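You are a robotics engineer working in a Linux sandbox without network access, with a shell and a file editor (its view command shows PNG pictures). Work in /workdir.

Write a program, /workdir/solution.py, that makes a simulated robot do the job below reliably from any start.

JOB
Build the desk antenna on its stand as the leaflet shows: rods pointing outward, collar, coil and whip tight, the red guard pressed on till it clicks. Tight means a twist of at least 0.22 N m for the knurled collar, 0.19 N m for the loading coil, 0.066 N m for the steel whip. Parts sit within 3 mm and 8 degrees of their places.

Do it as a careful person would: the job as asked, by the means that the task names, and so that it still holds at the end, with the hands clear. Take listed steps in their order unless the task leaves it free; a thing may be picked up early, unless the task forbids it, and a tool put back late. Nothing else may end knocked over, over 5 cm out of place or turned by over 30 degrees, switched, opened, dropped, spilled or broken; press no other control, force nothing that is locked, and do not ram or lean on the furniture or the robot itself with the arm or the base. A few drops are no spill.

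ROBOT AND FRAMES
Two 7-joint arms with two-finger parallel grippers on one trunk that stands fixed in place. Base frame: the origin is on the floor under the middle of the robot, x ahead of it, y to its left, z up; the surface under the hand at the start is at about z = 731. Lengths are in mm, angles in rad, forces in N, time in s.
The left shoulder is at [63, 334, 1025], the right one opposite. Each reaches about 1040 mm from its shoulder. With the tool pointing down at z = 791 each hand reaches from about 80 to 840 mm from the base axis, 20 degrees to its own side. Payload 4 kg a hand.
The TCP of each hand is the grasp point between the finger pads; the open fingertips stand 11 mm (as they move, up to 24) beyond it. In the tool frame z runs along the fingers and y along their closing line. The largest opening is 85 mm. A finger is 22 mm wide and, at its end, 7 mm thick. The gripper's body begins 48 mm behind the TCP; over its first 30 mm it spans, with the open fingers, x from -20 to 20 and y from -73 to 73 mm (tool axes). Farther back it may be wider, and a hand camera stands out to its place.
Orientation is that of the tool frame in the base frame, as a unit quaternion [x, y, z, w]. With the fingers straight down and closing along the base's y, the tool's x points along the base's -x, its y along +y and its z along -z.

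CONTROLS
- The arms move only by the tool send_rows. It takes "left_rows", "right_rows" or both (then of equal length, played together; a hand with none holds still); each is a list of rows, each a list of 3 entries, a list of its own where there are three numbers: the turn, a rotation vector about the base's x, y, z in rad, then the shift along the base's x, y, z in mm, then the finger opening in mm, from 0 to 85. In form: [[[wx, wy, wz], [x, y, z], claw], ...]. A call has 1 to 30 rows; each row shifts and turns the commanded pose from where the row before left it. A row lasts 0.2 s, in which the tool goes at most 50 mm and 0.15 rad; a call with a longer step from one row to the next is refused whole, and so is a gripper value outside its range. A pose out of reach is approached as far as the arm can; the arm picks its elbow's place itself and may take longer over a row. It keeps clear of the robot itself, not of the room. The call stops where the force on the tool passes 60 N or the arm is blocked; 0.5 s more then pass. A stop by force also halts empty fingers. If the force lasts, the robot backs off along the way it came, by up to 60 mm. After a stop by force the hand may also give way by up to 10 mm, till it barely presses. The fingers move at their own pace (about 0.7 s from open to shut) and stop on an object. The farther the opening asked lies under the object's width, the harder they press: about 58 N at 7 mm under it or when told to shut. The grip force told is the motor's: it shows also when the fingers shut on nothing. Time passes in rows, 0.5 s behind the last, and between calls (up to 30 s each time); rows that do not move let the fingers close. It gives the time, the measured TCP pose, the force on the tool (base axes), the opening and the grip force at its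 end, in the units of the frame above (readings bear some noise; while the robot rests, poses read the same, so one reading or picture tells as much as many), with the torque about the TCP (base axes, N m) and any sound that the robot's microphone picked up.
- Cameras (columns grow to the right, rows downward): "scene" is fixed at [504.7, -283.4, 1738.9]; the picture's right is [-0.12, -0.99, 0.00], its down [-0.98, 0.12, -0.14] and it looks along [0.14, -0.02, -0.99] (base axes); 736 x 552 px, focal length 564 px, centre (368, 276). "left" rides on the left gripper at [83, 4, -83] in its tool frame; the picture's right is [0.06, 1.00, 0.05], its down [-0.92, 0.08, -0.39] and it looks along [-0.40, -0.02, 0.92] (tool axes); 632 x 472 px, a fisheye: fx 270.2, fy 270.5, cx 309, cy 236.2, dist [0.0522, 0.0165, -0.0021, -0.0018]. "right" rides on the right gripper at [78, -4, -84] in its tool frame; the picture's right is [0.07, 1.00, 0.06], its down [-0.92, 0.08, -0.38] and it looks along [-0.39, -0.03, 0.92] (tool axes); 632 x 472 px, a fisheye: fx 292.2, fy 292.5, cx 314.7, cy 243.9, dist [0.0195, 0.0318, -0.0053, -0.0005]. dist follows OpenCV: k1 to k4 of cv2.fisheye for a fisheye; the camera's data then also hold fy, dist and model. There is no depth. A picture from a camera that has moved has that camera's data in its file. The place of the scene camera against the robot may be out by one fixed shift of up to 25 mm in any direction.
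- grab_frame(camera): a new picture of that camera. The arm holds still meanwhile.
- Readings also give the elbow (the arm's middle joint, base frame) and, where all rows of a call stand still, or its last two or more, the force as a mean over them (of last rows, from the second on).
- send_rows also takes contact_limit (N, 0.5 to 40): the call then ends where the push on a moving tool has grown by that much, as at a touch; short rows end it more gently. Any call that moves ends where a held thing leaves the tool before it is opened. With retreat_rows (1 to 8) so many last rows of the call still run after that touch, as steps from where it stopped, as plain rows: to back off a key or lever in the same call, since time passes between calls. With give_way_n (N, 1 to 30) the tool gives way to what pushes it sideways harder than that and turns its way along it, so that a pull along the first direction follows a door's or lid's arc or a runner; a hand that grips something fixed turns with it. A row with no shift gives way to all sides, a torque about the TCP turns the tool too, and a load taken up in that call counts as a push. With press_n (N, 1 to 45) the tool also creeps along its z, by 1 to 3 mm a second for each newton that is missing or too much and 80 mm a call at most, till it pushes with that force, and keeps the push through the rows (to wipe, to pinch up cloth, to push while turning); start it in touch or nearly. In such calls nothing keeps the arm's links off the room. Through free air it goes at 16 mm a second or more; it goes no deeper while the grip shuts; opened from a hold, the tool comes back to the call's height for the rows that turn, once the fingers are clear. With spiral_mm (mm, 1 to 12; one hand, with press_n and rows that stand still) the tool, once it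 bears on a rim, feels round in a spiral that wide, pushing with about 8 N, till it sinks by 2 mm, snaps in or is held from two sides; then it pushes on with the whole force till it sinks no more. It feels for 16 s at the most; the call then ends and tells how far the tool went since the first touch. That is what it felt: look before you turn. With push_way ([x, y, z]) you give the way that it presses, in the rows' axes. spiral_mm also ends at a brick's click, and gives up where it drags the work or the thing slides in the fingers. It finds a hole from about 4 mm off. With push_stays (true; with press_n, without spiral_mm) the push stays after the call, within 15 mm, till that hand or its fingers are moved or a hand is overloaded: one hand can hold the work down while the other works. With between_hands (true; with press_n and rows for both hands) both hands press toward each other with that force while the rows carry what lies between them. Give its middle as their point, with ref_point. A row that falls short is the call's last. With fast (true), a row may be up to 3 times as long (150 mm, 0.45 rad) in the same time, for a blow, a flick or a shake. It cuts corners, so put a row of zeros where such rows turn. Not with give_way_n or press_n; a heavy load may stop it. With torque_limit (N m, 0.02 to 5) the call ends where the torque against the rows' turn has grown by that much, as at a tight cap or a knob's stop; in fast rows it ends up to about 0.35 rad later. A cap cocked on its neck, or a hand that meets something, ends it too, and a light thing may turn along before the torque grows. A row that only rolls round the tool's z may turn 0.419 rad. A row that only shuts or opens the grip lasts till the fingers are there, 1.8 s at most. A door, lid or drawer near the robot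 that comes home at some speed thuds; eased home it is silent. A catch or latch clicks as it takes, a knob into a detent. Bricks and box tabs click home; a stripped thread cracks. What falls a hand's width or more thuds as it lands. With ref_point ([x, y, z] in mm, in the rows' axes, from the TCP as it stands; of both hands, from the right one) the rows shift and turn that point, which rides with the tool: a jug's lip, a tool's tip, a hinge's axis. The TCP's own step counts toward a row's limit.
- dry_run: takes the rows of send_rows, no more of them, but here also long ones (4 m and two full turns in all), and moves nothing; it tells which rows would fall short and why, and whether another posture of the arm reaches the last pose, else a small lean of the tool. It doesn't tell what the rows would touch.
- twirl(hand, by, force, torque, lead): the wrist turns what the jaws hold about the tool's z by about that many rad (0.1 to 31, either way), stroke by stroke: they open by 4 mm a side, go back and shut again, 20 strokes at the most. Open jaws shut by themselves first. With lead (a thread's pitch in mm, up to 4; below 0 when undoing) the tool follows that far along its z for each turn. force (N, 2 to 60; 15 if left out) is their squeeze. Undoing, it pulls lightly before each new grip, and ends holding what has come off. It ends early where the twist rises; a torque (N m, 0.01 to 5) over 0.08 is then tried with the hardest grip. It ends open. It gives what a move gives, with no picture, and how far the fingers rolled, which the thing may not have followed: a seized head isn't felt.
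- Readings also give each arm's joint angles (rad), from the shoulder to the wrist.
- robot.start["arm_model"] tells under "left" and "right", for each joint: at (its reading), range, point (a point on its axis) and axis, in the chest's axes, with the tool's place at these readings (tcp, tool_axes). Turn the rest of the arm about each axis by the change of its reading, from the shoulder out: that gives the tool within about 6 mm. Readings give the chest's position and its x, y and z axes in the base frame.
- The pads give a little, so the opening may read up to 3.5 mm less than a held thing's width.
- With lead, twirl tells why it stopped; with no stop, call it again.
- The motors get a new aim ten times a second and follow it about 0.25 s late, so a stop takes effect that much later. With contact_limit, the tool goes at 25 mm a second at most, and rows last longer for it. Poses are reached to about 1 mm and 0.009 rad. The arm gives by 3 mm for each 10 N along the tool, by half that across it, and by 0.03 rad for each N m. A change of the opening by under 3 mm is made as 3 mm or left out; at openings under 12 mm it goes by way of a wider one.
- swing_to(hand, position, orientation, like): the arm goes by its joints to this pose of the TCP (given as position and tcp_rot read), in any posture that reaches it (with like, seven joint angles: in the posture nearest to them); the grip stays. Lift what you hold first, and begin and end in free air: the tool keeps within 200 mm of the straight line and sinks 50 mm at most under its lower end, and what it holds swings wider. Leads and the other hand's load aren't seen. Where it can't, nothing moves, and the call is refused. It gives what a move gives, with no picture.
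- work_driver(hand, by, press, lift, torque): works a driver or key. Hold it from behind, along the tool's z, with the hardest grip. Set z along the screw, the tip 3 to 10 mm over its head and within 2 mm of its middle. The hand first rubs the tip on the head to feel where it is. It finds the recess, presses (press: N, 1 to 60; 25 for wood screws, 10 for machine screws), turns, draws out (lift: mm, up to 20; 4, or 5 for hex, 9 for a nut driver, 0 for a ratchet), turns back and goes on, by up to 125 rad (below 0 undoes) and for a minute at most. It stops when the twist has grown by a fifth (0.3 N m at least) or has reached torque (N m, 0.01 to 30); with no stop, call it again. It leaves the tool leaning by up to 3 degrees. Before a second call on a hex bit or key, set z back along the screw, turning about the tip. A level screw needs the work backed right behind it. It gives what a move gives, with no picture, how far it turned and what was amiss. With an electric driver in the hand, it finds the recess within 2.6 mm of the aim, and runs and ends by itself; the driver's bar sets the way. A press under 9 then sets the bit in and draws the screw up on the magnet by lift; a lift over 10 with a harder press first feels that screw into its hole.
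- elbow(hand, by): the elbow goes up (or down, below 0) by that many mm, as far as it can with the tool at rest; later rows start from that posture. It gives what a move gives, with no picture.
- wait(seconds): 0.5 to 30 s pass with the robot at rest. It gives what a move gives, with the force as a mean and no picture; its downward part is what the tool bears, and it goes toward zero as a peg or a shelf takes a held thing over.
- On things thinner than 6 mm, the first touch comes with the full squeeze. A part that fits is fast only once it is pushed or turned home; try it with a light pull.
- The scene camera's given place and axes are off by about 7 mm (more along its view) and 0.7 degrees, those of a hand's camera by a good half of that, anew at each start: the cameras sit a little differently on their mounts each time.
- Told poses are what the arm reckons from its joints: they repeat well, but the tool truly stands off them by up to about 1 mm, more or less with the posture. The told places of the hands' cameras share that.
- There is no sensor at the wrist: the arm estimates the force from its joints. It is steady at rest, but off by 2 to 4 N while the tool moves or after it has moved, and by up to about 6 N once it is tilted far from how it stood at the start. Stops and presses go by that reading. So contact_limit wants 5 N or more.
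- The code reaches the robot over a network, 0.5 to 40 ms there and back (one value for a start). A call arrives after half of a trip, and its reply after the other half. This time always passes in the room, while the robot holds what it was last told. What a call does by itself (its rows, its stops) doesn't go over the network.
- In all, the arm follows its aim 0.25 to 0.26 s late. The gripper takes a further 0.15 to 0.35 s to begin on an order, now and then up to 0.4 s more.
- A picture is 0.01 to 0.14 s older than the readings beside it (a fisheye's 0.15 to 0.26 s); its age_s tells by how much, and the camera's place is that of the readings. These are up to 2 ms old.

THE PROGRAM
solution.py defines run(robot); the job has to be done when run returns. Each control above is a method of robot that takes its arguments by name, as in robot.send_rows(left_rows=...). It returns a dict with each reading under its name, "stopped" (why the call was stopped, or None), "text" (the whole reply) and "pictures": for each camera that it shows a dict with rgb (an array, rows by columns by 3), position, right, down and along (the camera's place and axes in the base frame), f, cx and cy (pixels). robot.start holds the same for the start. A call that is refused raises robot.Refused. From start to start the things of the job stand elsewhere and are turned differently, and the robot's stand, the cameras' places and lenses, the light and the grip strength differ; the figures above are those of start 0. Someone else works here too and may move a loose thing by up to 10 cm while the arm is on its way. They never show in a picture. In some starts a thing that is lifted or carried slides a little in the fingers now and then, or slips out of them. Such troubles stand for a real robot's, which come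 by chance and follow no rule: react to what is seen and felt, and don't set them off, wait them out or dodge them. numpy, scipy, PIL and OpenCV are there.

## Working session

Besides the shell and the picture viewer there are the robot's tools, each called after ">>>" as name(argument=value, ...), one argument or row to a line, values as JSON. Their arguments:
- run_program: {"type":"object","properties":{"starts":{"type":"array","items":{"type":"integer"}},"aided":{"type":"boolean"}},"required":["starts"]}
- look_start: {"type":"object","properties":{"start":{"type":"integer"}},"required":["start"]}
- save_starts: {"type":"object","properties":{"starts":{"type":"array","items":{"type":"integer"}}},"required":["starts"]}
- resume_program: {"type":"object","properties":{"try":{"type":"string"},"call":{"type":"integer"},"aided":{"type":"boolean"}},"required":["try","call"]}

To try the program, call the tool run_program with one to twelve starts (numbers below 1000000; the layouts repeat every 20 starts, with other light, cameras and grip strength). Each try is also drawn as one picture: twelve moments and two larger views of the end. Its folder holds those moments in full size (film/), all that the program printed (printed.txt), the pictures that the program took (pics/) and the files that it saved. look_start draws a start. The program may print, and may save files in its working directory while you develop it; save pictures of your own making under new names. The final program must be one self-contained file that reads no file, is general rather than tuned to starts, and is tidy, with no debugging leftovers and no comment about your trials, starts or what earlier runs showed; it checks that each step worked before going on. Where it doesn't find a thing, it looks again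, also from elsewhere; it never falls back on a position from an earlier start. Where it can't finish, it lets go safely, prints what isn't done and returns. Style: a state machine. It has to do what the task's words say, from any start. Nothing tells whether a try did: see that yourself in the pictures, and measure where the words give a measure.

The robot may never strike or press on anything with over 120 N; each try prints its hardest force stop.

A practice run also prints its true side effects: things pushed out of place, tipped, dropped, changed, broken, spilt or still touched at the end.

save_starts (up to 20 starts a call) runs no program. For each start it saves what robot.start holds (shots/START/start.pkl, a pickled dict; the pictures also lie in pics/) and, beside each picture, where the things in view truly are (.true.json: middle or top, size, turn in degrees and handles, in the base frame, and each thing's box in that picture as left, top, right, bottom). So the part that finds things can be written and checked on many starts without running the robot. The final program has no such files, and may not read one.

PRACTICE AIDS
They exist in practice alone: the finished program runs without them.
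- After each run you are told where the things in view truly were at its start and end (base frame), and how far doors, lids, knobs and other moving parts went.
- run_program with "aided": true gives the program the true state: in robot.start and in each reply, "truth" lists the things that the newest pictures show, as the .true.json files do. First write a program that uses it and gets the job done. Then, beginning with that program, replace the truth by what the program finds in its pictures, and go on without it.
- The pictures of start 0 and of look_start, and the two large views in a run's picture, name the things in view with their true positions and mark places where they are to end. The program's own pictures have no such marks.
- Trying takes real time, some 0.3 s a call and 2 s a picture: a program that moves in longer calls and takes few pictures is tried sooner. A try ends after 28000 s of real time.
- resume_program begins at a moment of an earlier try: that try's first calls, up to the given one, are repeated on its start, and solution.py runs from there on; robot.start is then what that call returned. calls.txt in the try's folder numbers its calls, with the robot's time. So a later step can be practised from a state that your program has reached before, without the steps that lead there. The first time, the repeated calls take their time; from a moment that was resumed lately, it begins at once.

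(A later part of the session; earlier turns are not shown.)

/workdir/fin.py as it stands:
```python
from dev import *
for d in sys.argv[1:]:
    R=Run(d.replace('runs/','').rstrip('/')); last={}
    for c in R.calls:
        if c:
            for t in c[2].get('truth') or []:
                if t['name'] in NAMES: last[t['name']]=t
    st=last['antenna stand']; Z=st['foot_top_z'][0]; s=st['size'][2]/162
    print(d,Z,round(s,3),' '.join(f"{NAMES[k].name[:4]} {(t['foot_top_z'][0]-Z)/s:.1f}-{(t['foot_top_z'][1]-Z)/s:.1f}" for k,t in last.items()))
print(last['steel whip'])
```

```bash
cd /workdir && cat src/g_room.py src/h_plan.py; cat devtail.py; cat lg.sh build.sh
```

```text
# ---------------------------------------------------------------- keeping clear

def spheres(boxes, margin):
    """Rows of x, y, z and radius that fill boxes, with their corners."""
    rows = []
    for box in boxes:
        radius = (box.high - box.low).min() / 2
        ticks = [np.linspace(low + radius, high - radius, math.ceil((high - low) / radius - 1.01))
                 for low, high in zip(box.low, box.high)]
        rows += [[*centre, radius + margin] for centre in itertools.product(*ticks)]
        rows += [[*corner, margin] for corner in box.lattice((), 1)]
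    return np.array(rows)


HAND_BODY = np.vstack([
    spheres([Box([-19, -70, -86], [19, 70, -48])], 1.0),
    spheres([Box([-55, -18, -125], [-30, 18, -85]), Box([62, -16, -140], [100, 16, -82]),
             Box([38, -47, -172], [78, 47, -138])], 5.0),
    [[0, 0, -115, 48], [0, 0, -150, 52], *([0, 0, -z, 60] for z in (190, 230, 270, 310))]])


class Obstacles:
    def __init__(self, points, table):
        self.tree, self.table = cKDTree(points), table

    def mirrored(self, more):
        """The obstacles, with some more points, as the left arm has them."""
        return Obstacles(np.vstack([self.tree.data, more]) * [1, -1, 1], self.table)

    def gaps(self, centres, radii):
        """The least gap, up to 30 mm, of each set of spheres."""
        gaps = np.full(centres.shape[:2], 30.0)
        for size in np.unique(np.ceil(radii / 20)):
            chosen = np.ceil(radii / 20) == size
            gaps[:, chosen] = self.tree.query(centres[:, chosen], distance_upper_bound=20 * size + 30)[0] - radii[chosen]
        return np.minimum(gaps.min(1), 30.0)

    def clearance(self, tools, openings, load=np.zeros((0, 4)), airborne=False):
        """The gap that the arm, the hand and its load keep at each tool pose, with the fingers within some openings."""
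        p, R = stacked(tools)
        openings = np.linspace(np.min(openings), np.max(openings), 1 + math.ceil((np.ptp(openings) - 2) / 30))
        balls = np.vstack([HAND_BODY, *(spheres(finger_boxes(opening), 0.5) for opening in openings), load])
        centres = p[:, None] + balls[:, :3] @ R.transpose(0, 2, 1)
        wrists = p - WRIST_TO_TCP * R[:, :, 2]
        forearm = np.stack([wrists + t * (elbows(wrists, swivel) - wrists)
                            for swivel in (15 * DEG, 55 * DEG) for t in (0.2, 0.4, 0.6)], 1)
        heights = (centres[..., 2] - balls[:, 3] - self.table)[:, :None if airborne else len(HAND_BODY)]
        return np.min([self.gaps(centres, balls[:, 3]), self.gaps(forearm, np.full(6, 60.0)), heights.min(1)], 0)


class Room:
    """What stands on the table: the known things, and a height map of everything else."""
    CELL = 4.0

    def __init__(self, bench):
        self.bench, self.things = bench, []
        self.grid = np.dstack(np.meshgrid(np.arange(100, 1200, self.CELL), np.arange(-1200, 450, self.CELL), indexing='ij'))
        self.bare = np.zeros(self.grid.shape[:2], bool)
        self.clutter = np.zeros((0, 3))

    def surface(self, thing):
        return thing.pose(thing.kind.shape.hull * self.bench.scale)

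    def at_height(self, cells, height):
        return np.column_stack([self.grid[cells], np.zeros(cells.sum()) + self.bench.table + height])

    def distance_to(self, points):
        """How far each cell is from the nearest of some points, seen from above."""
        free = np.ones(self.bare.shape, np.uint8)
        cells = np.round((points[:, :2] - self.grid[0, 0]) / self.CELL).astype(int)
        free[tuple(np.clip(cells, 0, np.array(free.shape) - 1).T)] = 0
        return self.CELL * cv2.distanceTransform(free, cv2.DIST_L2, 5)

    def carve(self, views):
        """Maps the unknown things: space is free where some picture shows bare table through it."""
        def hidden(cells, height):
            cells = cells.copy()
            for view in views:
                if cells.any():
                    cells[cells] = sample(view.bare, view.project(self.at_height(cells, height))) == 0
            return cells

        taken = hidden(np.ones_like(self.bare), 2)
        known = np.vstack([self.surface(thing)[thing.kind.shape.hull[:, 0] < thing.kind.size + 6] for thing in self.things])
        taken = ndimage.binary_opening(taken & (self.distance_to(known) > 10), np.ones((3, 3)), border_value=1)
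        self.bare = ~taken
        taken = ndimage.binary_erosion(taken, border_value=1)
        taken &= ~np.logical_and.accumulate(taken, 0)            # the floor before the table's edge
        limit = self.height_limit(taken, views)
        layers = []
        for height in np.arange(4, 330, 6.0):
            above = hidden(taken, height + 14) & (limit > height + 6)
            layers.append(self.at_height(taken & ~(above & ndimage.binary_erosion(taken, border_value=1)), height))
            taken = above
        self.clutter = np.vstack(layers)

    def height_limit(self, taken, views):
        """Things on the table are low, but for the white leaflets that lean back at its far side."""
        back = np.logical_and.accumulate(taken[::-1], 0)[::-1]
        depth = self.CELL * np.cumsum(back, 0)
        points = self.at_height(back, 10)
        light, seen = np.zeros((2, len(points)))
        for view in views:
            pixels = view.project(points)
            weight = sample(view.clear, pixels) * unit(view.camera.p - points)[:, 2] ** 8
            light, seen = light + weight * (sample(view.rgb, pixels).min(1) > 0.6 * TABLE_GREY), seen + weight
        dark = np.zeros(back.shape, np.float32)
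        dark[back] = light < 0.5 * seen
        dark = ndimage.maximum_filter(ndimage.uniform_filter(dark, 7) > 0.6, 9)
        slope = 12 + 1.55 * ndimage.maximum_filter(depth, (1, 11))
        return np.where(back, np.maximum(slope, 105 * dark), 105)

    def obstacles(self, *without, also=()):
        things = [thing for thing in (*self.things, *also) if thing not in without]
        things += [Thing(ROD, rod.pose * Pose(np.zeros(3), turn(play * 3 * DEG))) for play in (EY, -EY, EZ, -EZ)
                   for rod in things if rod.kind is ROD and rod.pose.p[2] > self.bench.table + 50]
        return Obstacles(np.vstack([self.clutter, np.zeros((1, 3)), *map(self.surface, things)]), self.bench.table)

    def free_spots(self, thing, stand, count):
        """Roomy places within easy reach to put a thing down, the handiest first."""
        others = np.vstack([self.surface(other) for other in self.things if other is not thing])
        room = np.minimum(self.distance_to(others), self.distance_to(self.at_height(~self.bare, 0)))
        room -= thing.kind.shape.radius
        reach, to_stand, to_thing = (np.linalg.norm(self.grid - p[:2], axis=2) for p in (SHOULDER, stand.pose.p, thing.pose.p))
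        cost = (excess(room, 70, 10) + excess(reach, 560, 690) + excess(reach, 420, 300) + excess(to_stand, 250, 170)
                + to_thing / 100 + to_stand / 200)
        spots = []
        while len(spots) < count and np.isfinite(cost.min()):
            spot = self.grid[np.unravel_index(cost.argmin(), cost.shape)]
            cost[np.linalg.norm(self.grid - spot, axis=2) < 70] = np.inf
            spots.append(np.array([*spot, 0]))
        return spots


def routes(start, spin, goal, step):
    """Ways from one tool pose to another, the lowest first: up, across, and down."""
    turns = np.array([[spin, *lean_of(start)], [spin_of(goal), *lean_of(goal)]])
    span = max(712.0, *(length(pose.p - WRIST_TO_TCP * pose.R[:, 2] - SHOULDER) + 0.01 for pose in (start, goal)))
    across = length((goal.p - start.p)[:2])
    climb = goal.p[2] - start.p[2]
    options = [(rise, 0, short) for rise in (0, 30, 70) for short in (130, 210) if rise < climb and short < across]
    options += [(max(climb, 0) + rise, max(-climb, 0) + rise, across) for rise in (0, 25, 55, 90, 130, 180, 240, 310)]
    for first, last, short in options:
        turning_point = goal.p + (start.p - goal.p) * short / (across + 1e-9)
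        corners = np.array([start.p, start.p + first * EZ, [*turning_point[:2], start.p[2] + first],
                            [*turning_point[:2], goal.p[2] + last], goal.p + last * EZ, goal.p])
        legs = np.linalg.norm(np.diff(corners, axis=0), axis=1)
        shares = np.cumsum([0, 0, legs[1], legs[2], legs[3] + 1, 0])
        states = np.hstack([corners, turns[0] + np.outer(shares / shares[-1], turns[1] - turns[0])])
        path = [start]
        for a, b in zip(states, states[1:]):
            count = math.ceil(max(length((b - a)[:3]) / step, length((b - a)[3:]) / 0.11) - 1e-3)
            for state in np.linspace(a, b, count + 1)[1:]:
                path += straight(path[-1], within_reach(Pose(state[:3], hand(state[3], state[4:])), span), 49)
        yield path[1:] or [goal]



def free_way(arm, goal, opening, obstacles, load=np.zeros((0, 4))):
    """The lowest way to a pose that is free and within the arm's reach; it is slow where it is narrow."""
    start, openings = arm.tool, (arm.width, arm.width if len(load) else opening)
    ends = obstacles.clearance([start, goal], openings, load, True) - 0.5

    def needed(pose, margin):
        apart = [length((pose.p - end.p)[:2]) + 40 * length(pose.R - end.R) for end in (start, goal)]
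        return min(12 + margin, *(np.minimum(ends, margin) + 0.15 * np.array(apart)))

    def spare(poses, margin):
        gaps = obstacles.clearance(poses, openings, load, True)
        return gaps, min(gap - needed(pose, margin) for gap, pose in zip(gaps, poses))

    for margin, path in itertools.product((5, 0.8), routes(start, arm.spin, goal, 32 if len(load) else 48)):
        gaps, left = spare([start, *path], margin)
        legs = list(zip([start, *path], path, np.minimum(gaps[1:], gaps[:-1]) < 29))
        narrows = [start, *(pose for a, b, narrow in legs if narrow for pose in straight(a, b, 7, 0.05))]
        if left >= 0 and spare(narrows, margin)[1] >= 0 and arm.can_follow(path):
            return [pose for a, b, narrow in legs for pose in straight(a, b, 17 if narrow else 49)]
    raise NoWay('no free way for the arm')


class Helper:
    """The left arm. It waits aside, and presses on the stand's foot so that the stand does not turn along."""
    ASIDE = Pose(np.array([470.0, -440.0, 1080.0]), hand(-10 * DEG, -15 * DEG * EY))
    PUSH = 30

    def __init__(self, arm, room):
        self.arm, self.room = arm, room
        self.way_back = []

    @property
    def holding(self):
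        return bool(self.way_back) and self.arm.force[2] > 0.5 * self.PUSH

    def park(self):
        self.arm.asked = SHUT
        self.arm.follow(free_way(self.arm, self.ASIDE, SHUT, self.room.obstacles()))

    def approaches(self, stand, obstacles):
        """Ways for the fingertips in under the rods and onto the foot, the best first."""
        scale, options = self.room.bench.scale, []
        for way, lean, roll in itertools.product(range(-60, 151, 6), (50, 60, 70), (0, -30, 30, -60, 60)):
            inward = level(way * DEG)
            R = hand((way + roll) * DEG, lean * DEG * np.cross(inward, EZ))
            corner = R @ [-11, -np.sign(round(R[2, 1], 3)) * 7.5, fingertip(SHUT)]
            over = Pose(stand.pose.p * self.arm.mirror + scale * (22 * EZ - 41 * inward) + 6 * EZ - corner, R)
            options.append([over.shifted(-back * R[:, 2]) for back in range(120, -1, -20)])
        costs = np.maximum(*(strain([poses[i] for poses in options], -0.5) for i in (0, -1)))
        for i in np.flatnonzero(np.isfinite(costs)):
            costs[i] += 2 * excess(obstacles.clearance(options[i], SHUT).min(), 16, 3)
        return [options[i] for i in np.argsort(costs)[:40:4] if np.isfinite(costs[i])]

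    def hold(self, stand):
        arm = self.arm
        other_hand = [stand.pose.p + radius * Cone.ring(radius, 10) + (height + 120 * self.room.bench.scale) * EZ
                      for radius, height in ((35, 0), (55, 35), (80, 65), (110, 100), (110, 130), (110, 170))]
        post = [thing for thing in self.room.things if thing.kind in (STAND, SLEEVE)]
        obstacles = self.room.obstacles(*post).mirrored(np.vstack(other_hand))
        for approach in self.approaches(stand, obstacles):
            with contextlib.suppress(NoWay):
                path = free_way(arm, approach[0], SHUT, obstacles) + approach
                if arm.can_follow(path):
                    self.way_back = [self.ASIDE, *path][::-1]
                    arm.follow(path[:-1])
                    arm.settle(path[-1], 1.5)
                    self.press()
                    return

    def press(self):
        """The push leans toward the shoulder, or the stretched arm would shove the stand away."""
        arm = self.arm
        way = unit(0.4 * level(bearing(SHOULDER - arm.tool.p)) - EZ) * arm.mirror
        for _ in range(3):
            if self.way_back and arm.force[2] < 0.7 * self.PUSH:
                arm.stay(6, press_n=self.PUSH, push_way=way.tolist(), push_stays=True)

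    def leave(self):
        arm, path, self.way_back = self.arm, self.way_back, []
        if path:
            path = path[np.argmin([length(pose.p - arm.tool.p) for pose in path]):]
            arm.lift_off()
            arm.follow(straight(arm.tool, path[0], 20) + path)

# ---------------------------------------------------------------- choosing a hold

@dataclass(frozen=True, eq=False)
class Grip:
    """A place on a part that the pads can take, at the nominal size."""
    centre: tuple
    width: float
    floor: float = 0.0      # the pads stay above this height on the part while it is mounted
    leans: tuple = ()       # least and most angle in degrees of the fingers to its axis for mounting
    axes: tuple = ()        # the lines on which the fingers can close; any, if the part is round


GRIPS = {
    SLEEVE: [Grip((0, 0, 41), 31, 20, (30, 45)), Grip((0, 0, 11), 31), Grip((6, 0, 26), 52, axes=(EZ,))],
    HUB: [Grip((0, 0, 11), 64, 1.5, (25, 45), (EX, EY)), Grip((4, 0, 5), 64, axes=(EY,))],
    ROD: [Grip((4.5, 0, 22), 14, 15.7, (0, 35), (EY,)), Grip((0, 0, 15), 14, axes=(EY,)), Grip((4, 0, 4), 14, axes=(EY,)),
          Grip((4, 4, 13), 26, axes=(EZ,)), Grip((4, -4, 13), 26, axes=(EZ,))],
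    DISC: [Grip((0, 0, 6), 54, 1, (0, 30)), Grip((0, 0, 3), 54)],
    COLLAR: [Grip((0, 0, 9), 29.5, 2, (0, 0)), Grip((0, 0, 10.5), 29.5), Grip((8, 0, 7), 14, axes=(EZ,))],
    INSULATOR: [Grip((0, 0, 12), 24, 2.5, (0, 35)), Grip((0, 0, 14), 24), Grip((6, 0, 9), 18, axes=(EZ,))],
    COIL: [Grip((0, 0, 24), 25.7, 6, (0, 20)), Grip((0, 0, 35), 25.7), Grip((0, 0, 8), 25.7), Grip((0, 0, 25.5), 51, axes=(EZ,))],
    WHIP: [Grip((0, 0, 25), 16, 8, (0, 35)), Grip((0, 0, 8), 16), Grip((0, 0, 50), 4.6), Grip((0, 0, 80), 4.6)],
    GUARD: [Grip((0, 0, 9), 14, -20, (0, 90)), Grip((0, 0, 4), 14), Grip((0, 0, 9), 18, axes=(EZ,))],
}
HOVER = 45.0                # how high the hand waits over a part, and how high it lifts it
STEEPEST = 66 * DEG         # the most that the hand leans at the table


@dataclass(frozen=True, eq=False)
class Plan:
    cost: float
    hold: Pose              # the tool in the part's frame
    width: float
    opening: float
    targets: list           # poses of the part that will do
    tipped: Pose            # where the closing pads bring the part, in its own frame


def hold_axes(thing, grip):
    """The tool's axes, in a thing's frame, with which it can come at a grip from above."""
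    up = thing.pose.R[2]
    if grip.axes:
        lines = [side * axis for axis in grip.axes for side in (-1, 1)]
    elif abs(up[2]) > 0.97:
        lines = [level(angle * DEG) for angle in range(0, 360, 15)]
    else:
        lines = [level(bearing(up) + (side + off) * DEG) for side in (-90, 90) for off in (0, -15, 15)]
    for closing in lines:
        first = -EZ if abs(closing[2]) < 0.9 else -EX
        for pitch in np.arange(0, 360, 5) * DEG:
            fingers = first * math.cos(pitch) + np.cross(closing, first) * math.sin(pitch)
            if -fingers @ up > math.cos(STEEPEST):
                yield np.column_stack([np.cross(closing, fingers), closing, fingers])


def deepest_hold(centre, width, R, floors):
    """The hold that covers a grip's centre best with the pads above some planes, and by how much it does."""
    aside = np.arange(-7.0, 8.0)
    depth = np.full(len(aside), 11.0)
    for normal, height in floors:
        x, y, z = normal @ R
        room = centre @ normal + aside * x - 11 * abs(x) - (width / 2 + 12) * abs(y) - height
        depth = np.minimum(depth, room / max(-z, 1e-3))
    cover = np.minimum(depth, 11 - abs(aside))
    best = (cover - 0.2 * abs(aside)).argmax()
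    return Pose(centre + R @ [aside[best], 0, depth[best] - fingertip(width)], R), cover[best]


def centred(hold, planned):
    """A hold as it is once the closing pads have pushed the part to their middle and squared it."""
    centre = planned(fingertip(20) * EZ)
    hold = hold.turned(turn_onto(hold.R[:, 1], planned.R[:, 1]), centre)
    return hold.shifted(planned.R[:, 1] * ((centre - hold.p) @ planned.R[:, 1]))


def column_costs(tools, rise, opening, obstacles):
    """The cost of coming straight down onto each tool pose from a height."""
    costs = np.maximum(strain(tools), strain([tool.shifted(rise * EZ) for tool in tools]))
    usable = np.flatnonzero(np.isfinite(costs))
    if len(usable):
        heights = np.linspace(0, rise, 2 + int(rise / 22))
        gaps = obstacles.clearance([tools[i].shifted(h * EZ) for i in usable for h in heights], opening)
        costs[usable] += excess(gaps.reshape(len(usable), -1).min(1), 9, 0.8)
    return costs


def placings(hold, targets, rise, opening, obstacles):
    """The targets that can be reached with a hold, with their costs, the best first."""
    tools = [target * hold for target in targets]
    later = np.arange(len(tools)) // 24 * 0.4
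    easiest = np.argsort(strain(tools) + later)[:40]
    costs = column_costs([tools[i] for i in easiest], rise, opening, obstacles) + later[easiest]
    return [(costs[i], targets[easiest[i]]) for i in np.argsort(costs) if np.isfinite(costs[i])]


def best_plan(thing, targets, rise, mounting, obstacles, scale, shunned, tipped=Pose(np.zeros(3))):
    """The cheapest way to hold a thing both where it lies and at one of some targets; None if there is none."""
    thing, hull = Thing(thing.kind, thing.pose * tipped), thing.kind.shape.hull * scale
    itself = Obstacles(hull, -np.inf)
    up, up_then = thing.pose.R[2], targets[0].R[2]
    options = []
    for rank, grip in enumerate(GRIPS[thing.kind]):
        if mounting and not grip.leans:
            continue
        least, most = np.array(grip.leans) * DEG if mounting else (0, STEEPEST)
        floors = [(up, (hull @ up).min() + 1.6), (up_then, grip.floor * scale if mounting else (hull @ up_then).min() + 2)]
        width, holds, costs = grip.width * scale, [], []
        for R in hold_axes(thing, grip):
            lean, lean_then = (math.acos(np.clip(-R[:, 2] @ u, -1, 1)) for u in (up, up_then))
            if least - 0.01 < lean_then < most + 0.01:
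                hold, cover = deepest_hold(np.array(grip.centre) * scale, width, R, floors)
                if cover > 0.5 and itself.gaps(hold(HAND_BODY[None, :, :3]), HAND_BODY[:, 3])[0] > 1.5:
                    tried = sum(length(turn_vector(R @ other.R.T)) < 0.3 for other in shunned)
                    holds.append(hold)
                    costs.append(3 * lean ** 2 + 3 * lean_then ** 2 + 12 * abs(R[:, 1] @ up)
                                 + 0.6 * float(excess(cover, 5, 0.5)) + 8 * tried + rank + 12 * (width < 6))
        for spare, penalty in ((16, 0), (8, 3)) if holds else ():
            opening = min(width + spare, OPEN)
            here = column_costs([thing.pose * hold for hold in holds], HOVER, opening, obstacles)
            options += [Plan(a + b + penalty, hold, width, opening, targets, tipped)
                        for a, b, hold in zip(costs, here, holds) if np.isfinite(b)]
    best, known = None, {}
    for option in sorted(options, key=lambda plan: plan.cost):
        if best and option.cost >= best.cost:
            break
        hold = option.hold
        alike = thing.kind.folds == 0 and abs(up_then[2]) > 0.9
        key = tuple(np.round([*hold.R[2], hold.p[2]] if alike else [*hold.R.ravel(), *hold.p], 2))
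        if key not in known:
            known[key] = min([np.inf, *(cost for cost, _ in placings(hold, targets, rise, option.width + 8, obstacles))])
        if option.cost + known[key] < (best.cost if best else np.inf):
            best = replace(option, cost=option.cost + known[key])
    return best



# ======== development only
import sys,time,pickle,traceback,os
np.set_printoptions(suppress=True,precision=1,linewidth=200)
_run=run
TN={'stand':'antenna stand','sleeve':'copper sleeve','hub':'cross hub','rod':'radial rod','disc':'clamp disc','collar':'knurled collar','insulator':'insulator','coil':'loading coil','whip':'steel whip','guard':'tip guard'}
class Spy:
    def __init__(s,r):
        s.r=r; s.start=r.start; s.Refused=r.Refused; s.n=0; s.truth=r.start.get('truth') or []; s.f=open('replies.pkl','wb'); s.keep('start',{},r.start)
    def keep(s,name,k,a):
        a=dict(a); a['pictures']={c:{x:y for x,y in p.items() if x!='rgb'} for c,p in (a.get('pictures') or {}).items()}; pickle.dump((name,k,a),s.f); s.f.flush()
    B=rel=None
    def watch(s,a):
        B=s.B
        if not(B and B.hold): s.rel=None; return ''
        T=[x for x in s.truth if x['name']==TN[B.part.kind.name]]
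        if not T: return ''
        tool=Pose(np.array(a['right_position']),Rotation.from_quat(a['right_tcp_rot']).as_matrix()); c=(tool*B.hold.inverse())(B.part.kind.shape.middle*B.scale)
        x=min(T,key=lambda x:length(x['centre']-c)); rel=tool.inverse()(x['centre']); out=f"| z{x['foot_top_z'][0]:.0f} y{x['yaw']:.0f} t{x['tilt']}"
        if s.rel is None or B.arm.asked>0: s.rel=rel
        elif length(rel-s.rel)>2: out+=f"\n! SLID {B.part.kind.name} call {s.n} {tool.R@(rel-s.rel)} t{x['tilt']}"; s.rel=rel
        return out
    def __getattr__(s,name):
        def call(**k):
            s.n+=1
            try: a=getattr(s.r,name)(**k)
            except s.Refused as e: print('  #',s.n,name,'REFUSED',e); s.keep(name,k,{'refused':str(e)}); raise
            s.keep(name,k,a)
            if name=='grab_frame': s.truth=a.get('truth') or []; print('  #',s.n,'pic')
            elif name=='dry_run':
                if any('would fall short' in x for x in a): print('  #',s.n,'SHORT',a['text'][29:200])
            else:
                s.truth=a.get('truth') or []
                o={x:y for x,y in k.items() if not x.endswith('rows') and x!='push_way'}
                ex={x[:30]:y for x,y in a.items() if not x.startswith(('left_','right_','chest','stopped','stops')) and 'joints allow' not in x and x not in('text','pictures','truth','clock')}
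                if 'left_rows' in k: print('  #',s.n,'LEFT',len(k['left_rows']),o,a['left_position'],a['left_ft_force'],a['left_joint angles'],'RF',a['right_ft_force'],a['stopped'],ex); return a
                print('  #',s.n,a['clock'],len(k.get('right_rows',())),*[f'{x[:7]}={y}' for x,y in o.items()],np.array(a['right_position']),'F',np.array(a['right_ft_force']),'T',a['right_wrist_torque'][2],'w',a['right_grip_width'],int(a['right_grip_force']),'q',np.array(a['right_joint angles'])[[2,4,5,6]],(a['stopped'] or '').replace('(right hand)','').split(';')[0][:110],ex or '',s.watch(a))
            return a
        return call
def verr(B,t):
    c=t.pose(t.kind.shape.middle*B.scale); T=[x for x in B.arm.robot.truth if x['name']==TN.get(t.kind.name)]
    if not T: return ''
    x=min(T,key=lambda x:length(x['centre']-c)); return f"{t.kind.name[:4]}{c-x['centre']} y{x['yaw']:.0f} t{x['tilt']}"
def wrapm(name,after=None):
    f=getattr(Builder,name)
    def g(B,*a,**k):
        B.arm.robot.B=B
        state=name.upper() in State.__members__
        if state:
            print('>',name,B.step.kind.name,'call',B.arm.robot.n,'cpu',round(time.process_time()),'wall',round(time.time()-T0))
            if B.stand is not None and B.room.things[1:]: snap(B,name)
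        r=f(B,*a,**k)
        if after: print('=',name,after(B,r))
        return r
    setattr(Builder,name,g)
class P_(pickle.Pickler):
    def persistent_id(s,o):
        if isinstance(o,Kind): return [k for k,v in globals().items() if v is o][0]
        if isinstance(o,type) and globals().get(o.__name__) is o and o.__module__==__name__: return o.__name__
class U_(pickle.Unpickler):
    def persistent_load(s,i): return globals()[i]
def snap(B,name):
    os.makedirs('snap',exist_ok=True)
    if getattr(B,'_cl',None)!=id(B.room.clutter): B._cl=id(B.room.clutter); np.savez_compressed('snap/room.npz',c=B.room.clutter,b=B.room.bare)
    d={k:v for k,v in vars(B).items() if k not in('arm','helper','room','views','_cl') and not isinstance(v,View)}
    P_(open(f'snap/{B.arm.robot.n}_{name}.pkl','wb')).dump((d,B.room.things,B.arm.asked))
def unsnap(B,f):
    d,things,asked=U_(open(f,'rb')).load(); vars(B.bench).update(vars(d.pop('bench'))); vars(B).update(d); B.room.things=things; B.arm.asked=asked
    z=np.load(os.path.dirname(f)+'/room.npz'); B.room.clutter,B.room.bare=z['c'],z['b']
def held(B): return verr(B,Thing(B.part.kind,B.held_pose())) if B.hold else ''
AFTER={'survey':lambda B,r:(round(B.bench.table,1),round(B.scale,3),verr(B,B.stand)),
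 'calibrate':lambda B,r:(B.bench.mount.p,round(B.bench.table,1),round(B.scale,3),verr(B,B.stand)),
 'find':lambda B,r:f"{B.bench.mount.p} {B.bench.table:.1f} {B.scale:.3f} yaw {bearing(B.stand.pose.R[:,0])/DEG:.1f} "+' '.join(f'{t.kind.name[:4]}{t.pose.p[:2].astype(int)}{match(t,nearest_views(B.views,t.pose.p,4)):.2f}' for t in B.room.things),
 'choose':lambda B,r:B.part and B.plan and f"{B.part.kind.name} {B.part.pose.p} mount={B.mounting} cost {B.plan.cost:.1f} lean {length(lean_of(B.part.pose*B.plan.hold))/DEG:.0f}>{length(lean_of(B.plan.targets[0]*B.plan.hold))/DEG:.0f} open+{B.plan.opening-B.plan.width:.0f}",
 'update_hold':lambda B,r:f"{B.hold.p-B.plan.hold.p} {held(B)}",
 'steady':lambda B,r:f"{len(B.helper.way_back)} {B.helper.arm.tool.p} z{10*B.helper.arm.tool.R[:,2]} x{10*B.helper.arm.tool.R[:,0]} F{B.helper.arm.force} q{B.helper.arm.reading('joint angles')}",
 'locate_stand':lambda B,r:f"{r} {B.stand.pose.p} {verr(B,B.stand)} "+(f"hub {B.mounted[1].pose.p} {bearing(B.mounted[1].pose.R[:,0])/DEG:.1f} {verr(B,B.mounted[1])}" if B.step.kind is ROD else ''),
 'lower':lambda B,r:f'above {r:.1f} {B.held_pose().p}',
 'screw':lambda B,r:f'{B.gauge.twist(1)[0]:.2f} turns {B.turns:.2f} above {B.above:.1f} {held(B)} {verr(B,B.stand)}',
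 'tighten':lambda B,r:f'{r.name} n {len(B.gauge.loaded)} twist {B.gauge.twist(len(B.gauge.loaded))[0]:.2f} last3 {B.gauge.twist(3)[0]:.2f} sd {np.std(B.gauge.idle):.3f} grip {B.arm.strength:.0f} {held(B)} {verr(B,B.stand)}',
 'stroke':lambda B,r:np.array(r)/DEG,
 'examine':lambda B,r:r,
 'search':lambda B,r:B.part and f'{B.part.pose.p} up {B.part.pose.R[2]*10} {verr(B,B.part)}',
 'release':lambda B,r:' '.join(verr(B,t) for t in [B.stand]+[t for t in B.mounted[:-1] if t.kind in(COLLAR,COIL)]+B.mounted[-1:])}
for _n in {s.name.lower() for s in State}-{'done'}|set(AFTER):
    if hasattr(Builder,_n): wrapm(_n,AFTER.get(_n))
_match=match
def match(t,views,*a):
    r=_match(t,views,*a); who=sys._getframe(1).f_code.co_name
    if who in('pick','in_place','tell_ends','calibrate'): print('   match',who,t.kind.name,round(float(r),2))
    return r
RESUME=None
def run(robot):
    global T0
    T0=time.time(); out=sys.stdout; sys.stdout=open('log.txt','w',buffering=1)
    spy=Spy(robot)
    if RESUME:
        n,name=os.path.basename(RESUME)[:-4].split('_',1); spy.n=int(n)
        def survey(B): unsnap(B,RESUME); return State[name.upper()]
        Builder.survey=survey
    try: _run(spy)
    except Exception: traceback.print_exc(file=sys.stdout)
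    finally: sys.stdout=out
    print(open('log.txt').read().splitlines()[-1][:150])
#!/bin/sh
# short digest of runs
for d in "$@"; do echo "== $d $(grep -c 'in place$' $d/log.txt) placed; $(grep '^>' $d/log.txt | tail -1)"; grep -v -e '^  #' -e '^[>=]' -e 'in place$' -e '   match' $d/log.txt | cut -c1-150 | uniq -c | sed 's/^ *1 //' | tail -${N:-14}; done
#!/bin/sh
# build.sh -> prod.py ; build.sh dev [snapfile] -> solution.py with logging (optionally resuming) ; build.sh final -> solution.py = prod.py
cd /workdir; cat src/[a-z]_*.py > prod.py
[ "$1" = dev ] && cat prod.py devtail.py > solution.py
[ -n "$2" ] && echo "RESUME='/workdir/$2'" >> solution.py
[ "$1" = final ] && cp prod.py solution.py
python3 -c "import prod,solution"
```

```bash
cd /workdir && ./build.sh dev && echo ok
```

```text
ok
```

>>> run_program(
  starts=[3,4,7],
  aided=true,
)

```text
start 3: the program ran to its end; ended at 1784 s after 2160 calls; force stops 0; side effects: none; picture: runs/020_start3/film.png
truly, at the start (base frame, mm): antenna stand middle [658.0, -255.0, 820.0], turned -179.0 degrees; copper sleeve middle [690.0, -416.0, 768.0], turned -163.0 degrees; cross hub middle [446.0, -309.0, 752.0], turned 127.0 degrees; radial rod middle [510.0, -131.0, 756.0], turned -176.0 degrees; radial rod middle [747.0, -631.0, 756.0], turned 160.0 degrees; radial rod middle [591.0, -644.0, 756.0], turned -73.0 degrees; radial rod middle [799.0, -368.0, 756.0], turned 8.0 degrees; clamp disc middle [368.0, -67.0, 750.0], turned 147.0 degrees; insulator middle [737.0, 71.0, 752.0], turned 84.0 degrees; knurled collar middle [685.0, -2.0, 750.0], turned 169.0 degrees; loading coil middle [777.0, -152.0, 756.0], turned -171.0 degrees; steel whip middle [768.0, -568.0, 793.0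], turned -152.0 degrees; tip guard middle [506.0, -244.0, 750.0], turned 168.0 degrees; radial holder middle [595.0, -478.0, 752.0], turned 85.0 degrees; training pack middle [556.0, 120.0, 786.0], turned -72.0 degrees; training pack middle [600.0, 134.0, 786.0], turned -72.0 degrees
truly, at the end (base frame, mm): antenna stand middle [655.0, -253.0, 820.0], turned 178.0 degrees; copper sleeve middle [655.0, -253.0, 789.0], turned -152.0 degrees; cross hub middle [655.0, -253.0, 824.0], turned -93.0 degrees; radial rod middle [592.0, -251.0, 832.0], turned 177.0 degrees; radial rod middle [652.0, -317.0, 832.0], turned -93.0 degrees; radial rod middle [659.0, -190.0, 832.0], turned 87.0 degrees; radial rod middle [720.0, -257.0, 832.0], turned -4.0 degrees; clamp disc middle [655.0, -254.0, 851.0], turned 7.0 degrees; insulator middle [656.0, -253.0, 880.0], turned 16.0 degrees; knurled collar middle [655.0, -253.0, 864.0], turned 3.0 degrees; loading coil middle [655.0, -253.0, 913.0], turned -18.0 degrees; steel whip middle [655.0, -253.0, 974.0], turned 118.0 degrees; tip guard middle [506.0, -244.0, 750.0], turned 168.0 degrees; radial holder middle [595.0, -478.0, 752.0], turned 85.0 degrees; training pack middle [556.0, 120.0, 786.0], turned -72.0 degrees; training pack middle [600.0, 134.0, 786.0], turned -72.0 degrees
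Stopped: the arm was stopped: stopped in row 14 (left hand): the arm was blocked (hand on the other arm); the commanded pose is now the measured one.

start 4: the program ran to its end; ended at 1407 s after 815 calls; force stops 0; side effects: none; picture: runs/020_start4/film.png
truly, at the start (base frame, mm): antenna stand middle [740.0, -297.0, 811.0], turned 104.0 degrees; copper sleeve middle [641.0, -141.0, 756.0], turned 176.0 degrees; cross hub middle [485.0, -155.0, 738.0], turned -79.0 degrees; radial rod middle [589.0, -301.0, 742.0], turned 107.0 degrees; radial rod middle [702.0, -219.0, 742.0], turned -168.0 degrees; radial rod middle [399.0, -432.0, 742.0], turned -154.0 degrees; radial rod middle [467.0, -331.0, 742.0], turned 106.0 degrees; clamp disc middle [759.0, -83.0, 736.0], turned -117.0 degrees; insulator middle [852.0, -408.0, 738.0], turned -72.0 degrees; knurled collar middle [550.0, -182.0, 736.0], turned -36.0 degrees; loading coil middle [645.0, 36.0, 742.0], turned 161.0 degrees; steel whip middle [707.0, -605.0, 782.0], turned -87.0 degrees; tip guard middle [762.0, -443.0, 736.0], turned 123.0 degrees; training pack middle [560.0, 118.0, 774.0], turned -73.0 degrees; radial holder middle [659.0, -491.0, 739.0], turned -123.0 degrees; training pack middle [607.0, 131.0, 774.0], turned -73.0 degrees
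truly, at the end (base frame, mm): antenna stand middle [735.0, -296.0, 811.0], turned 102.0 degrees; copper sleeve middle [736.0, -296.0, 778.0], turned 155.0 degrees; cross hub middle [735.0, -296.0, 816.0], turned -77.0 degrees; radial rod middle [720.0, -230.0, 824.0], turned 103.0 degrees; radial rod middle [669.0, -312.0, 824.0], turned -167.0 degrees; radial rod middle [751.0, -363.0, 824.0], turned -77.0 degrees; radial rod middle [802.0, -281.0, 824.0], turned 13.0 degrees; clamp disc middle [735.0, -296.0, 844.0], turned -58.0 degrees; insulator middle [736.0, -296.0, 875.0], turned 29.0 degrees; knurled collar middle [735.0, -296.0, 858.0], turned -57.0 degrees; loading coil middle [735.0, -296.0, 910.0], turned -140.0 degrees; steel whip middle [735.0, -296.0, 975.0], turned 130.0 degrees; tip guard middle [735.0, -295.0, 1021.0], turned -147.0 degrees; radial holder middle [659.0, -491.0, 739.0], turned -123.0 degrees; whip holder middle [707.0, -606.0, 738.0], turned -86.0 degrees; power supply middle [522.0, 263.0, 746.0], turned -58.0 degrees
The antenna is built.

start 7: the program ran to its end; ended at 1897 s after 1306 calls; force stops 1, the hardest at 60 N; side effects: none; picture: runs/020_start7/film.png
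truly, at the start (base frame, mm): antenna stand middle [734.0, -236.0, 820.0], turned -104.0 degrees; copper sleeve middle [714.0, -86.0, 769.0], turned 165.0 degrees; cross hub middle [819.0, -83.0, 753.0], turned -13.0 degrees; radial rod middle [592.0, -143.0, 757.0], turned 6.0 degrees; radial rod middle [596.0, -232.0, 757.0], turned -147.0 degrees; radial rod middle [513.0, -545.0, 757.0], turned -176.0 degrees; radial rod middle [700.0, -512.0, 757.0], turned -70.0 degrees; clamp disc middle [566.0, -338.0, 751.0], turned 36.0 degrees; insulator middle [786.0, -340.0, 753.0], turned 133.0 degrees; knurled collar middle [555.0, -104.0, 751.0], turned -44.0 degrees; loading coil middle [490.0, -80.0, 757.0], turned -85.0 degrees; steel whip middle [790.0, -542.0, 794.0], turned 62.0 degrees; tip guard middle [388.0, -359.0, 751.0], turned 13.0 degrees; training pack middle [651.0, 56.0, 787.0], turned -42.0 degrees; training pack middle [681.0, 89.0, 787.0], turned -42.0 degrees; training pack middle [711.0, 123.0, 787.0], turned -42.0 degrees
truly, at the end (base frame, mm): antenna stand middle [731.0, -228.0, 820.0], turned -104.0 degrees; copper sleeve middle [731.0, -228.0, 790.0], turned 135.0 degrees; cross hub middle [732.0, -229.0, 825.0], turned -14.0 degrees; radial rod middle [793.0, -245.0, 832.0], turned -15.0 degrees; radial rod middle [716.0, -290.0, 832.0], turned -105.0 degrees; radial rod middle [671.0, -213.0, 832.0], turned 166.0 degrees; radial rod middle [748.0, -168.0, 832.0], turned 76.0 degrees; clamp disc middle [732.0, -229.0, 851.0], turned -24.0 degrees; insulator middle [732.0, -229.0, 879.0], turned 133.0 degrees; knurled collar middle [731.0, -228.0, 864.0], turned 104.0 degrees; loading coil middle [731.0, -228.0, 911.0], turned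 -126.0 degrees; steel whip middle [731.0, -228.0, 971.0], turned 125.0 degrees; tip guard middle [731.0, -228.0, 1013.0], turned -147.0 degrees; radial holder middle [635.0, -496.0, 754.0], turned -67.0 degrees; power supply middle [534.0, 299.0, 761.0], turned -51.0 degrees; whip holder middle [791.0, -543.0, 753.0], turned -51.0 degrees
Stopped: the arm was stopped: stopped in row 3 (right hand): the arm was blocked; the commanded pose is now the measured one. Not done: guard
```

```bash
cd /workdir; ./lg.sh runs/020*; for r in runs/020*; do python3 fin.py $r; grep -e '^= tighten' -e '^= steady' $r/log.txt | cut -c1-170; done
```

```text
== runs/020_start3 10 placed; > withdraw whip call 2158 cpu 211 wall 2922
rod, pick: the part slipped out of the fingers
! SLID whip call 768 [-0.9  2.6 -0.3] t0
! SLID whip call 839 [ 1.4  0.7 -1.3] t0
whip, release: row 2 steps farther than a row can; nothing moved
whip, pick: the fingers shut to 25 mm instead of 15
      3 whip, pick: the hand met something on its way down
whip, pick: the fingers shut to 0 mm instead of 15
      2 whip, pick: the hand met something on its way down
whip, pick: the whip is no longer where it was
whip, pick: no free way for the arm
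whip, search: the arm was stopped: stopped in row 14 (left hand): the arm was blocked (hand on the other arm); the commanded pose is now the measured 
Stopped: the arm was stopped: stopped in row 14 (left hand): the arm was blocked (hand on the other arm); the commanded pose is now the measured one. 
== runs/020_start4 12 placed; > withdraw guard call 813 cpu 194 wall 2202
! SLID rod call 61 [ 0.3  0.1 -3.1] t1
! SLID collar call 402 [-1.6 -0.3 -1.3] t0
! SLID coil call 493 [ 0.6  0.5 -3.9] t0
guard, press: the arm was stopped: stopped in row 3 (right hand): the arm was blocked; the commanded pose is now the measured one
The antenna is built.
== runs/020_start7 11 placed; > withdraw guard call 1304 cpu 169 wall 3333
! SLID whip call 671 [-2.   1.   0.4] t0
      3 guard, press: the arm was stopped: stopped in row 3 (right hand): the arm was blocked; the commanded pose is now the measured one
guard, press: the arm was stopped: stopped in row 3 (right hand): the force on the tool passed its limit at 60 N (the readings are from after the stop
      5 guard, press: the arm was stopped: stopped in row 3 (right hand): the arm was blocked; the commanded pose is now the measured one
guard, pick: the part does not come off the stand
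guard, press: the arm was stopped: stopped in row 3 (right hand): the arm was blocked; the commanded pose is now the measured one
Stopped: the arm was stopped: stopped in row 3 (right hand): the arm was blocked; the commanded pose is now the measured one. Not done: guard
runs/020_start3 743.0 0.951 stan 0.0-162.0 slee 22.1-74.7 hub 76.8-94.7 rod 81.0-107.3 disc 106.2-121.0 insu 134.6-152.5 coll 121.0-134.6 coil 152.5-204.1 whip 195.7-289.3 guar 0.0-13.7
{'name': 'steel whip', 'centre': [655.0, -253.0, 974.0], 'size': [15.0, 15.0, 88.0], 'yaw': 118.0, 'tilt': 0, 'foot_top_z': [929.0, 1018.0]}
= steady 33 [638.1 198.2 782.4] z[ 3.9  8.3 -4. ] x[ 8.6 -1.7  4.8] F[ 1.2  1.8 24.7] q[0.531, 1.182, -0.002, 1.487, -2.325, 0.799, 1.751]
= tighten RELEASE n 1 twist 0.60 last3 0.60 sd 0.079 grip 30 coll[0.4 0.3 0.4] y10 t0 stan[0.4 0.7 0.4] y-179 t0
= steady 38 [602.3 232.7 782.4] z[ 8.3  3.8 -4. ] x[-1.7  8.6  4.8] F[ 0.8  4.2 25.9] q[0.997, 1.175, -0.003, 1.506, 2.377, 0.796, -1.772]
= tighten SCREW n 7 twist -0.02 last3 0.06 sd 0.094 grip 29 coil[ 0.2  0.8 -0.4] y-146 t0 stan[0.3 2.  0.4] y-179 t0
= tighten SCREW n 14 twist 0.07 last3 0.08 sd 0.092 grip 29 coil[0.1 0.6 0.9] y-30 t0 stan[ 0.2 -0.1  0.4] y-179 t0
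= tighten SCREW n 7 twist 0.06 last3 0.01 sd 0.086 grip 29 coil[-1.   0.4  0.9] y125 t0 stan[-0.6  0.4  0.4] y-179 t0
= tighten SCREW n 7 twist 0.00 last3 0.01 sd 0.082 grip 29 coil[-0.6  0.2  1. ] y-80 t0 stan[0.5 0.3 0.4] y-179 t0
= tighten SCREW n 7 twist -0.05 last3 -0.05 sd 0.094 grip 29 coil[-1.1  1.7  1.2] y75 t0 stan[-0.   1.3  0.4] y-179 t0
= tighten SCREW n 7 twist -0.08 last3 -0.03 sd 0.089 grip 29 coil[0.8 0.8 0.5] y-129 t0 stan[1.4 0.2 0.4] y-179 t0
= tighten SCREW n 7 twist 0.04 last3 0.07 sd 0.089 grip 29 coil[-0.2  0.2 -0. ] y27 t0 stan[-0.2  0.4  0.4] y-179 t0
= tighten RELEASE n 1 twist 0.76 last3 0.76 sd 0.094 grip 29 coil[0.8 1.2 0.4] y-17 t0 stan[1.  0.7 0.4] y177 t0
= steady 31 [637.5 200.5 783.8] z[ 3.7  8.1 -4.6] x[ 8.8 -1.4  4.5] F[ 3.8  8.8 21.6] q[0.0, 1.548, -1.18, 1.436, 2.623, 0.265, -2.286]
= tighten SCREW n 7 twist -0.02 last3 0.00 sd 0.082 grip 30 whip[ 0.5  1.6 -0.8] y167 t0 stan[1.5 0.4 0.4] y177 t0
= tighten SCREW n 14 twist -0.01 last3 -0.03 sd 0.089 grip 30 whip[ 1.5 -0.6  1.5] y-71 t0 stan[1.3 1.7 0.4] y177 t0
= tighten SCREW n 14 twist -0.02 last3 -0.09 sd 0.099 grip 30 whip[1.  0.1 1.5] y116 t0 stan[1.5 0.9 0.4] y178 t0
= tighten SCREW n 7 twist -0.06 last3 -0.00 sd 0.097 grip 30 whip[ 1.1 -0.9  1.6] y-82 t0 stan[1.6 0.5 0.4] y178 t0
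= tighten RELEASE n 4 twist 0.20 last3 0.25 sd 0.093 grip 30 whip[0.8 1.7 2.2] y118 t0 stan[1.2 1.7 0.4] y178 t0
runs/020_start4 729.0 1.012 stan 0.0-162.0 slee 21.7-74.1 hub 76.1-94.8 rod 80.0-106.7 disc 106.7-120.5 insu 134.3-153.1 coll 120.5-134.3 coil 153.1-204.5 whip 196.6-289.4 guar 278.6-297.3
{'name': 'steel whip', 'centre': [735.0, -296.0, 975.0], 'size': [16.0, 16.0, 94.0], 'yaw': 130.0, 'tilt': 0, 'foot_top_z': [928.0, 1022.0]}
= steady 29 [679.5 281.  770. ] z[ 9.3  2.  -3.1] x[1.6 5.3 8.3] F[ 4.2  5.6 21.6] q[1.229, 1.468, 0.531, 0.932, 1.475, 0.546, -1.895]
= tighten RELEASE n 2 twist 0.57 last3 0.57 sd 0.094 grip 88 coll[ 0.3  0.4 -1. ] y-54 t0 stan[ 0.1  0.6 -0.5] y102 t0
= steady 29 [677.6 281.3 770. ] z[ 9.3  2.1 -3. ] x[1.5 5.3 8.3] F[ 6.   4.7 21.6] q[1.26, 1.484, 0.607, 0.941, 1.412, 0.508, -1.902]
= tighten RELEASE n 1 twist 0.66 last3 0.66 sd 0.080 grip 88 coil[-0.3  0.2 -1.6] y-138 t0 stan[-0.5  0.8 -0.5] y102 t0
= steady 36 [677.7 288.1 771.3] z[ 8.6  1.9 -4.7] x[0.5 8.9 4.5] F[ 5.6  3.9 22.8] q[1.232, 1.421, 0.632, 0.885, 0.871, 0.391, -0.817]
= tighten RELEASE n 2 twist 0.39 last3 0.39 sd 0.118 grip 89 whip[-1.5  1.  -1.7] y130 t0 stan[-1.2  0.7 -0.5] y102 t0
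runs/020_start7 745.0 0.932 stan 0.0-162.0 slee 22.5-74.0 hub 76.2-94.4 rod 80.5-106.2 disc 106.2-120.2 insu 134.1-152.3 coll 120.2-135.2 coil 152.3-203.8 whip 196.3-288.6 guar 278.9-297.2
{'name': 'steel whip', 'centre': [731.0, -228.0, 971.0], 'size': [15.0, 15.0, 86.0], 'yaw': 125.0, 'tilt': 0, 'foot_top_z': [928.0, 1014.0]}
= steady 47 [704.5 188.1 785.2] z[ 3.7  8.  -4.7] x[-7.   5.7  4.3] F[ 5.2  5.9 21.4] q[0.051, 1.47, -0.997, 1.21, -0.436, -0.003, 2.744]
= tighten RELEASE n 9 twist 0.33 last3 0.44 sd 0.102 grip 37 coll[-1.2 -0.7 -1.1] y105 t0 stan[-1.  -0.5  0.2] y-104 t0
= steady 47 [702.6 184.9 785.2] z[ 3.7  8.  -4.7] x[-7.   5.7  4.3] F[ 5.2  9.  21.7] q[0.04, 1.471, -1.004, 1.227, -0.255, -0.017, 2.567]
= tighten RELEASE n 2 twist 0.46 last3 0.46 sd 0.129 grip 37 coil[-1.1  0.1 -0.4] y-125 t0 stan[-1.   0.1  0.2] y-104 t0
= steady 47 [702.1 182.7 785.2] z[ 3.7  8.  -4.7] x[-7.1  5.7  4.2] F[ 5.4  7.1 21.9] q[0.035, 1.47, -1.002, 1.23, -0.133, -0.014, 2.452]
= tighten SCREW n 14 twist 0.03 last3 -0.02 sd 0.115 grip 37 whip[-0.7 -0.6  2.4] y-99 t0 stan[-0.8 -0.7  0.2] y-104 t0
= tighten RELEASE n 16 twist 0.16 last3 0.28 sd 0.116 grip 37 whip[-1.1 -1.7  2.6] y124 t0 stan[-0.9 -0.2  0.2] y-105 t0
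```

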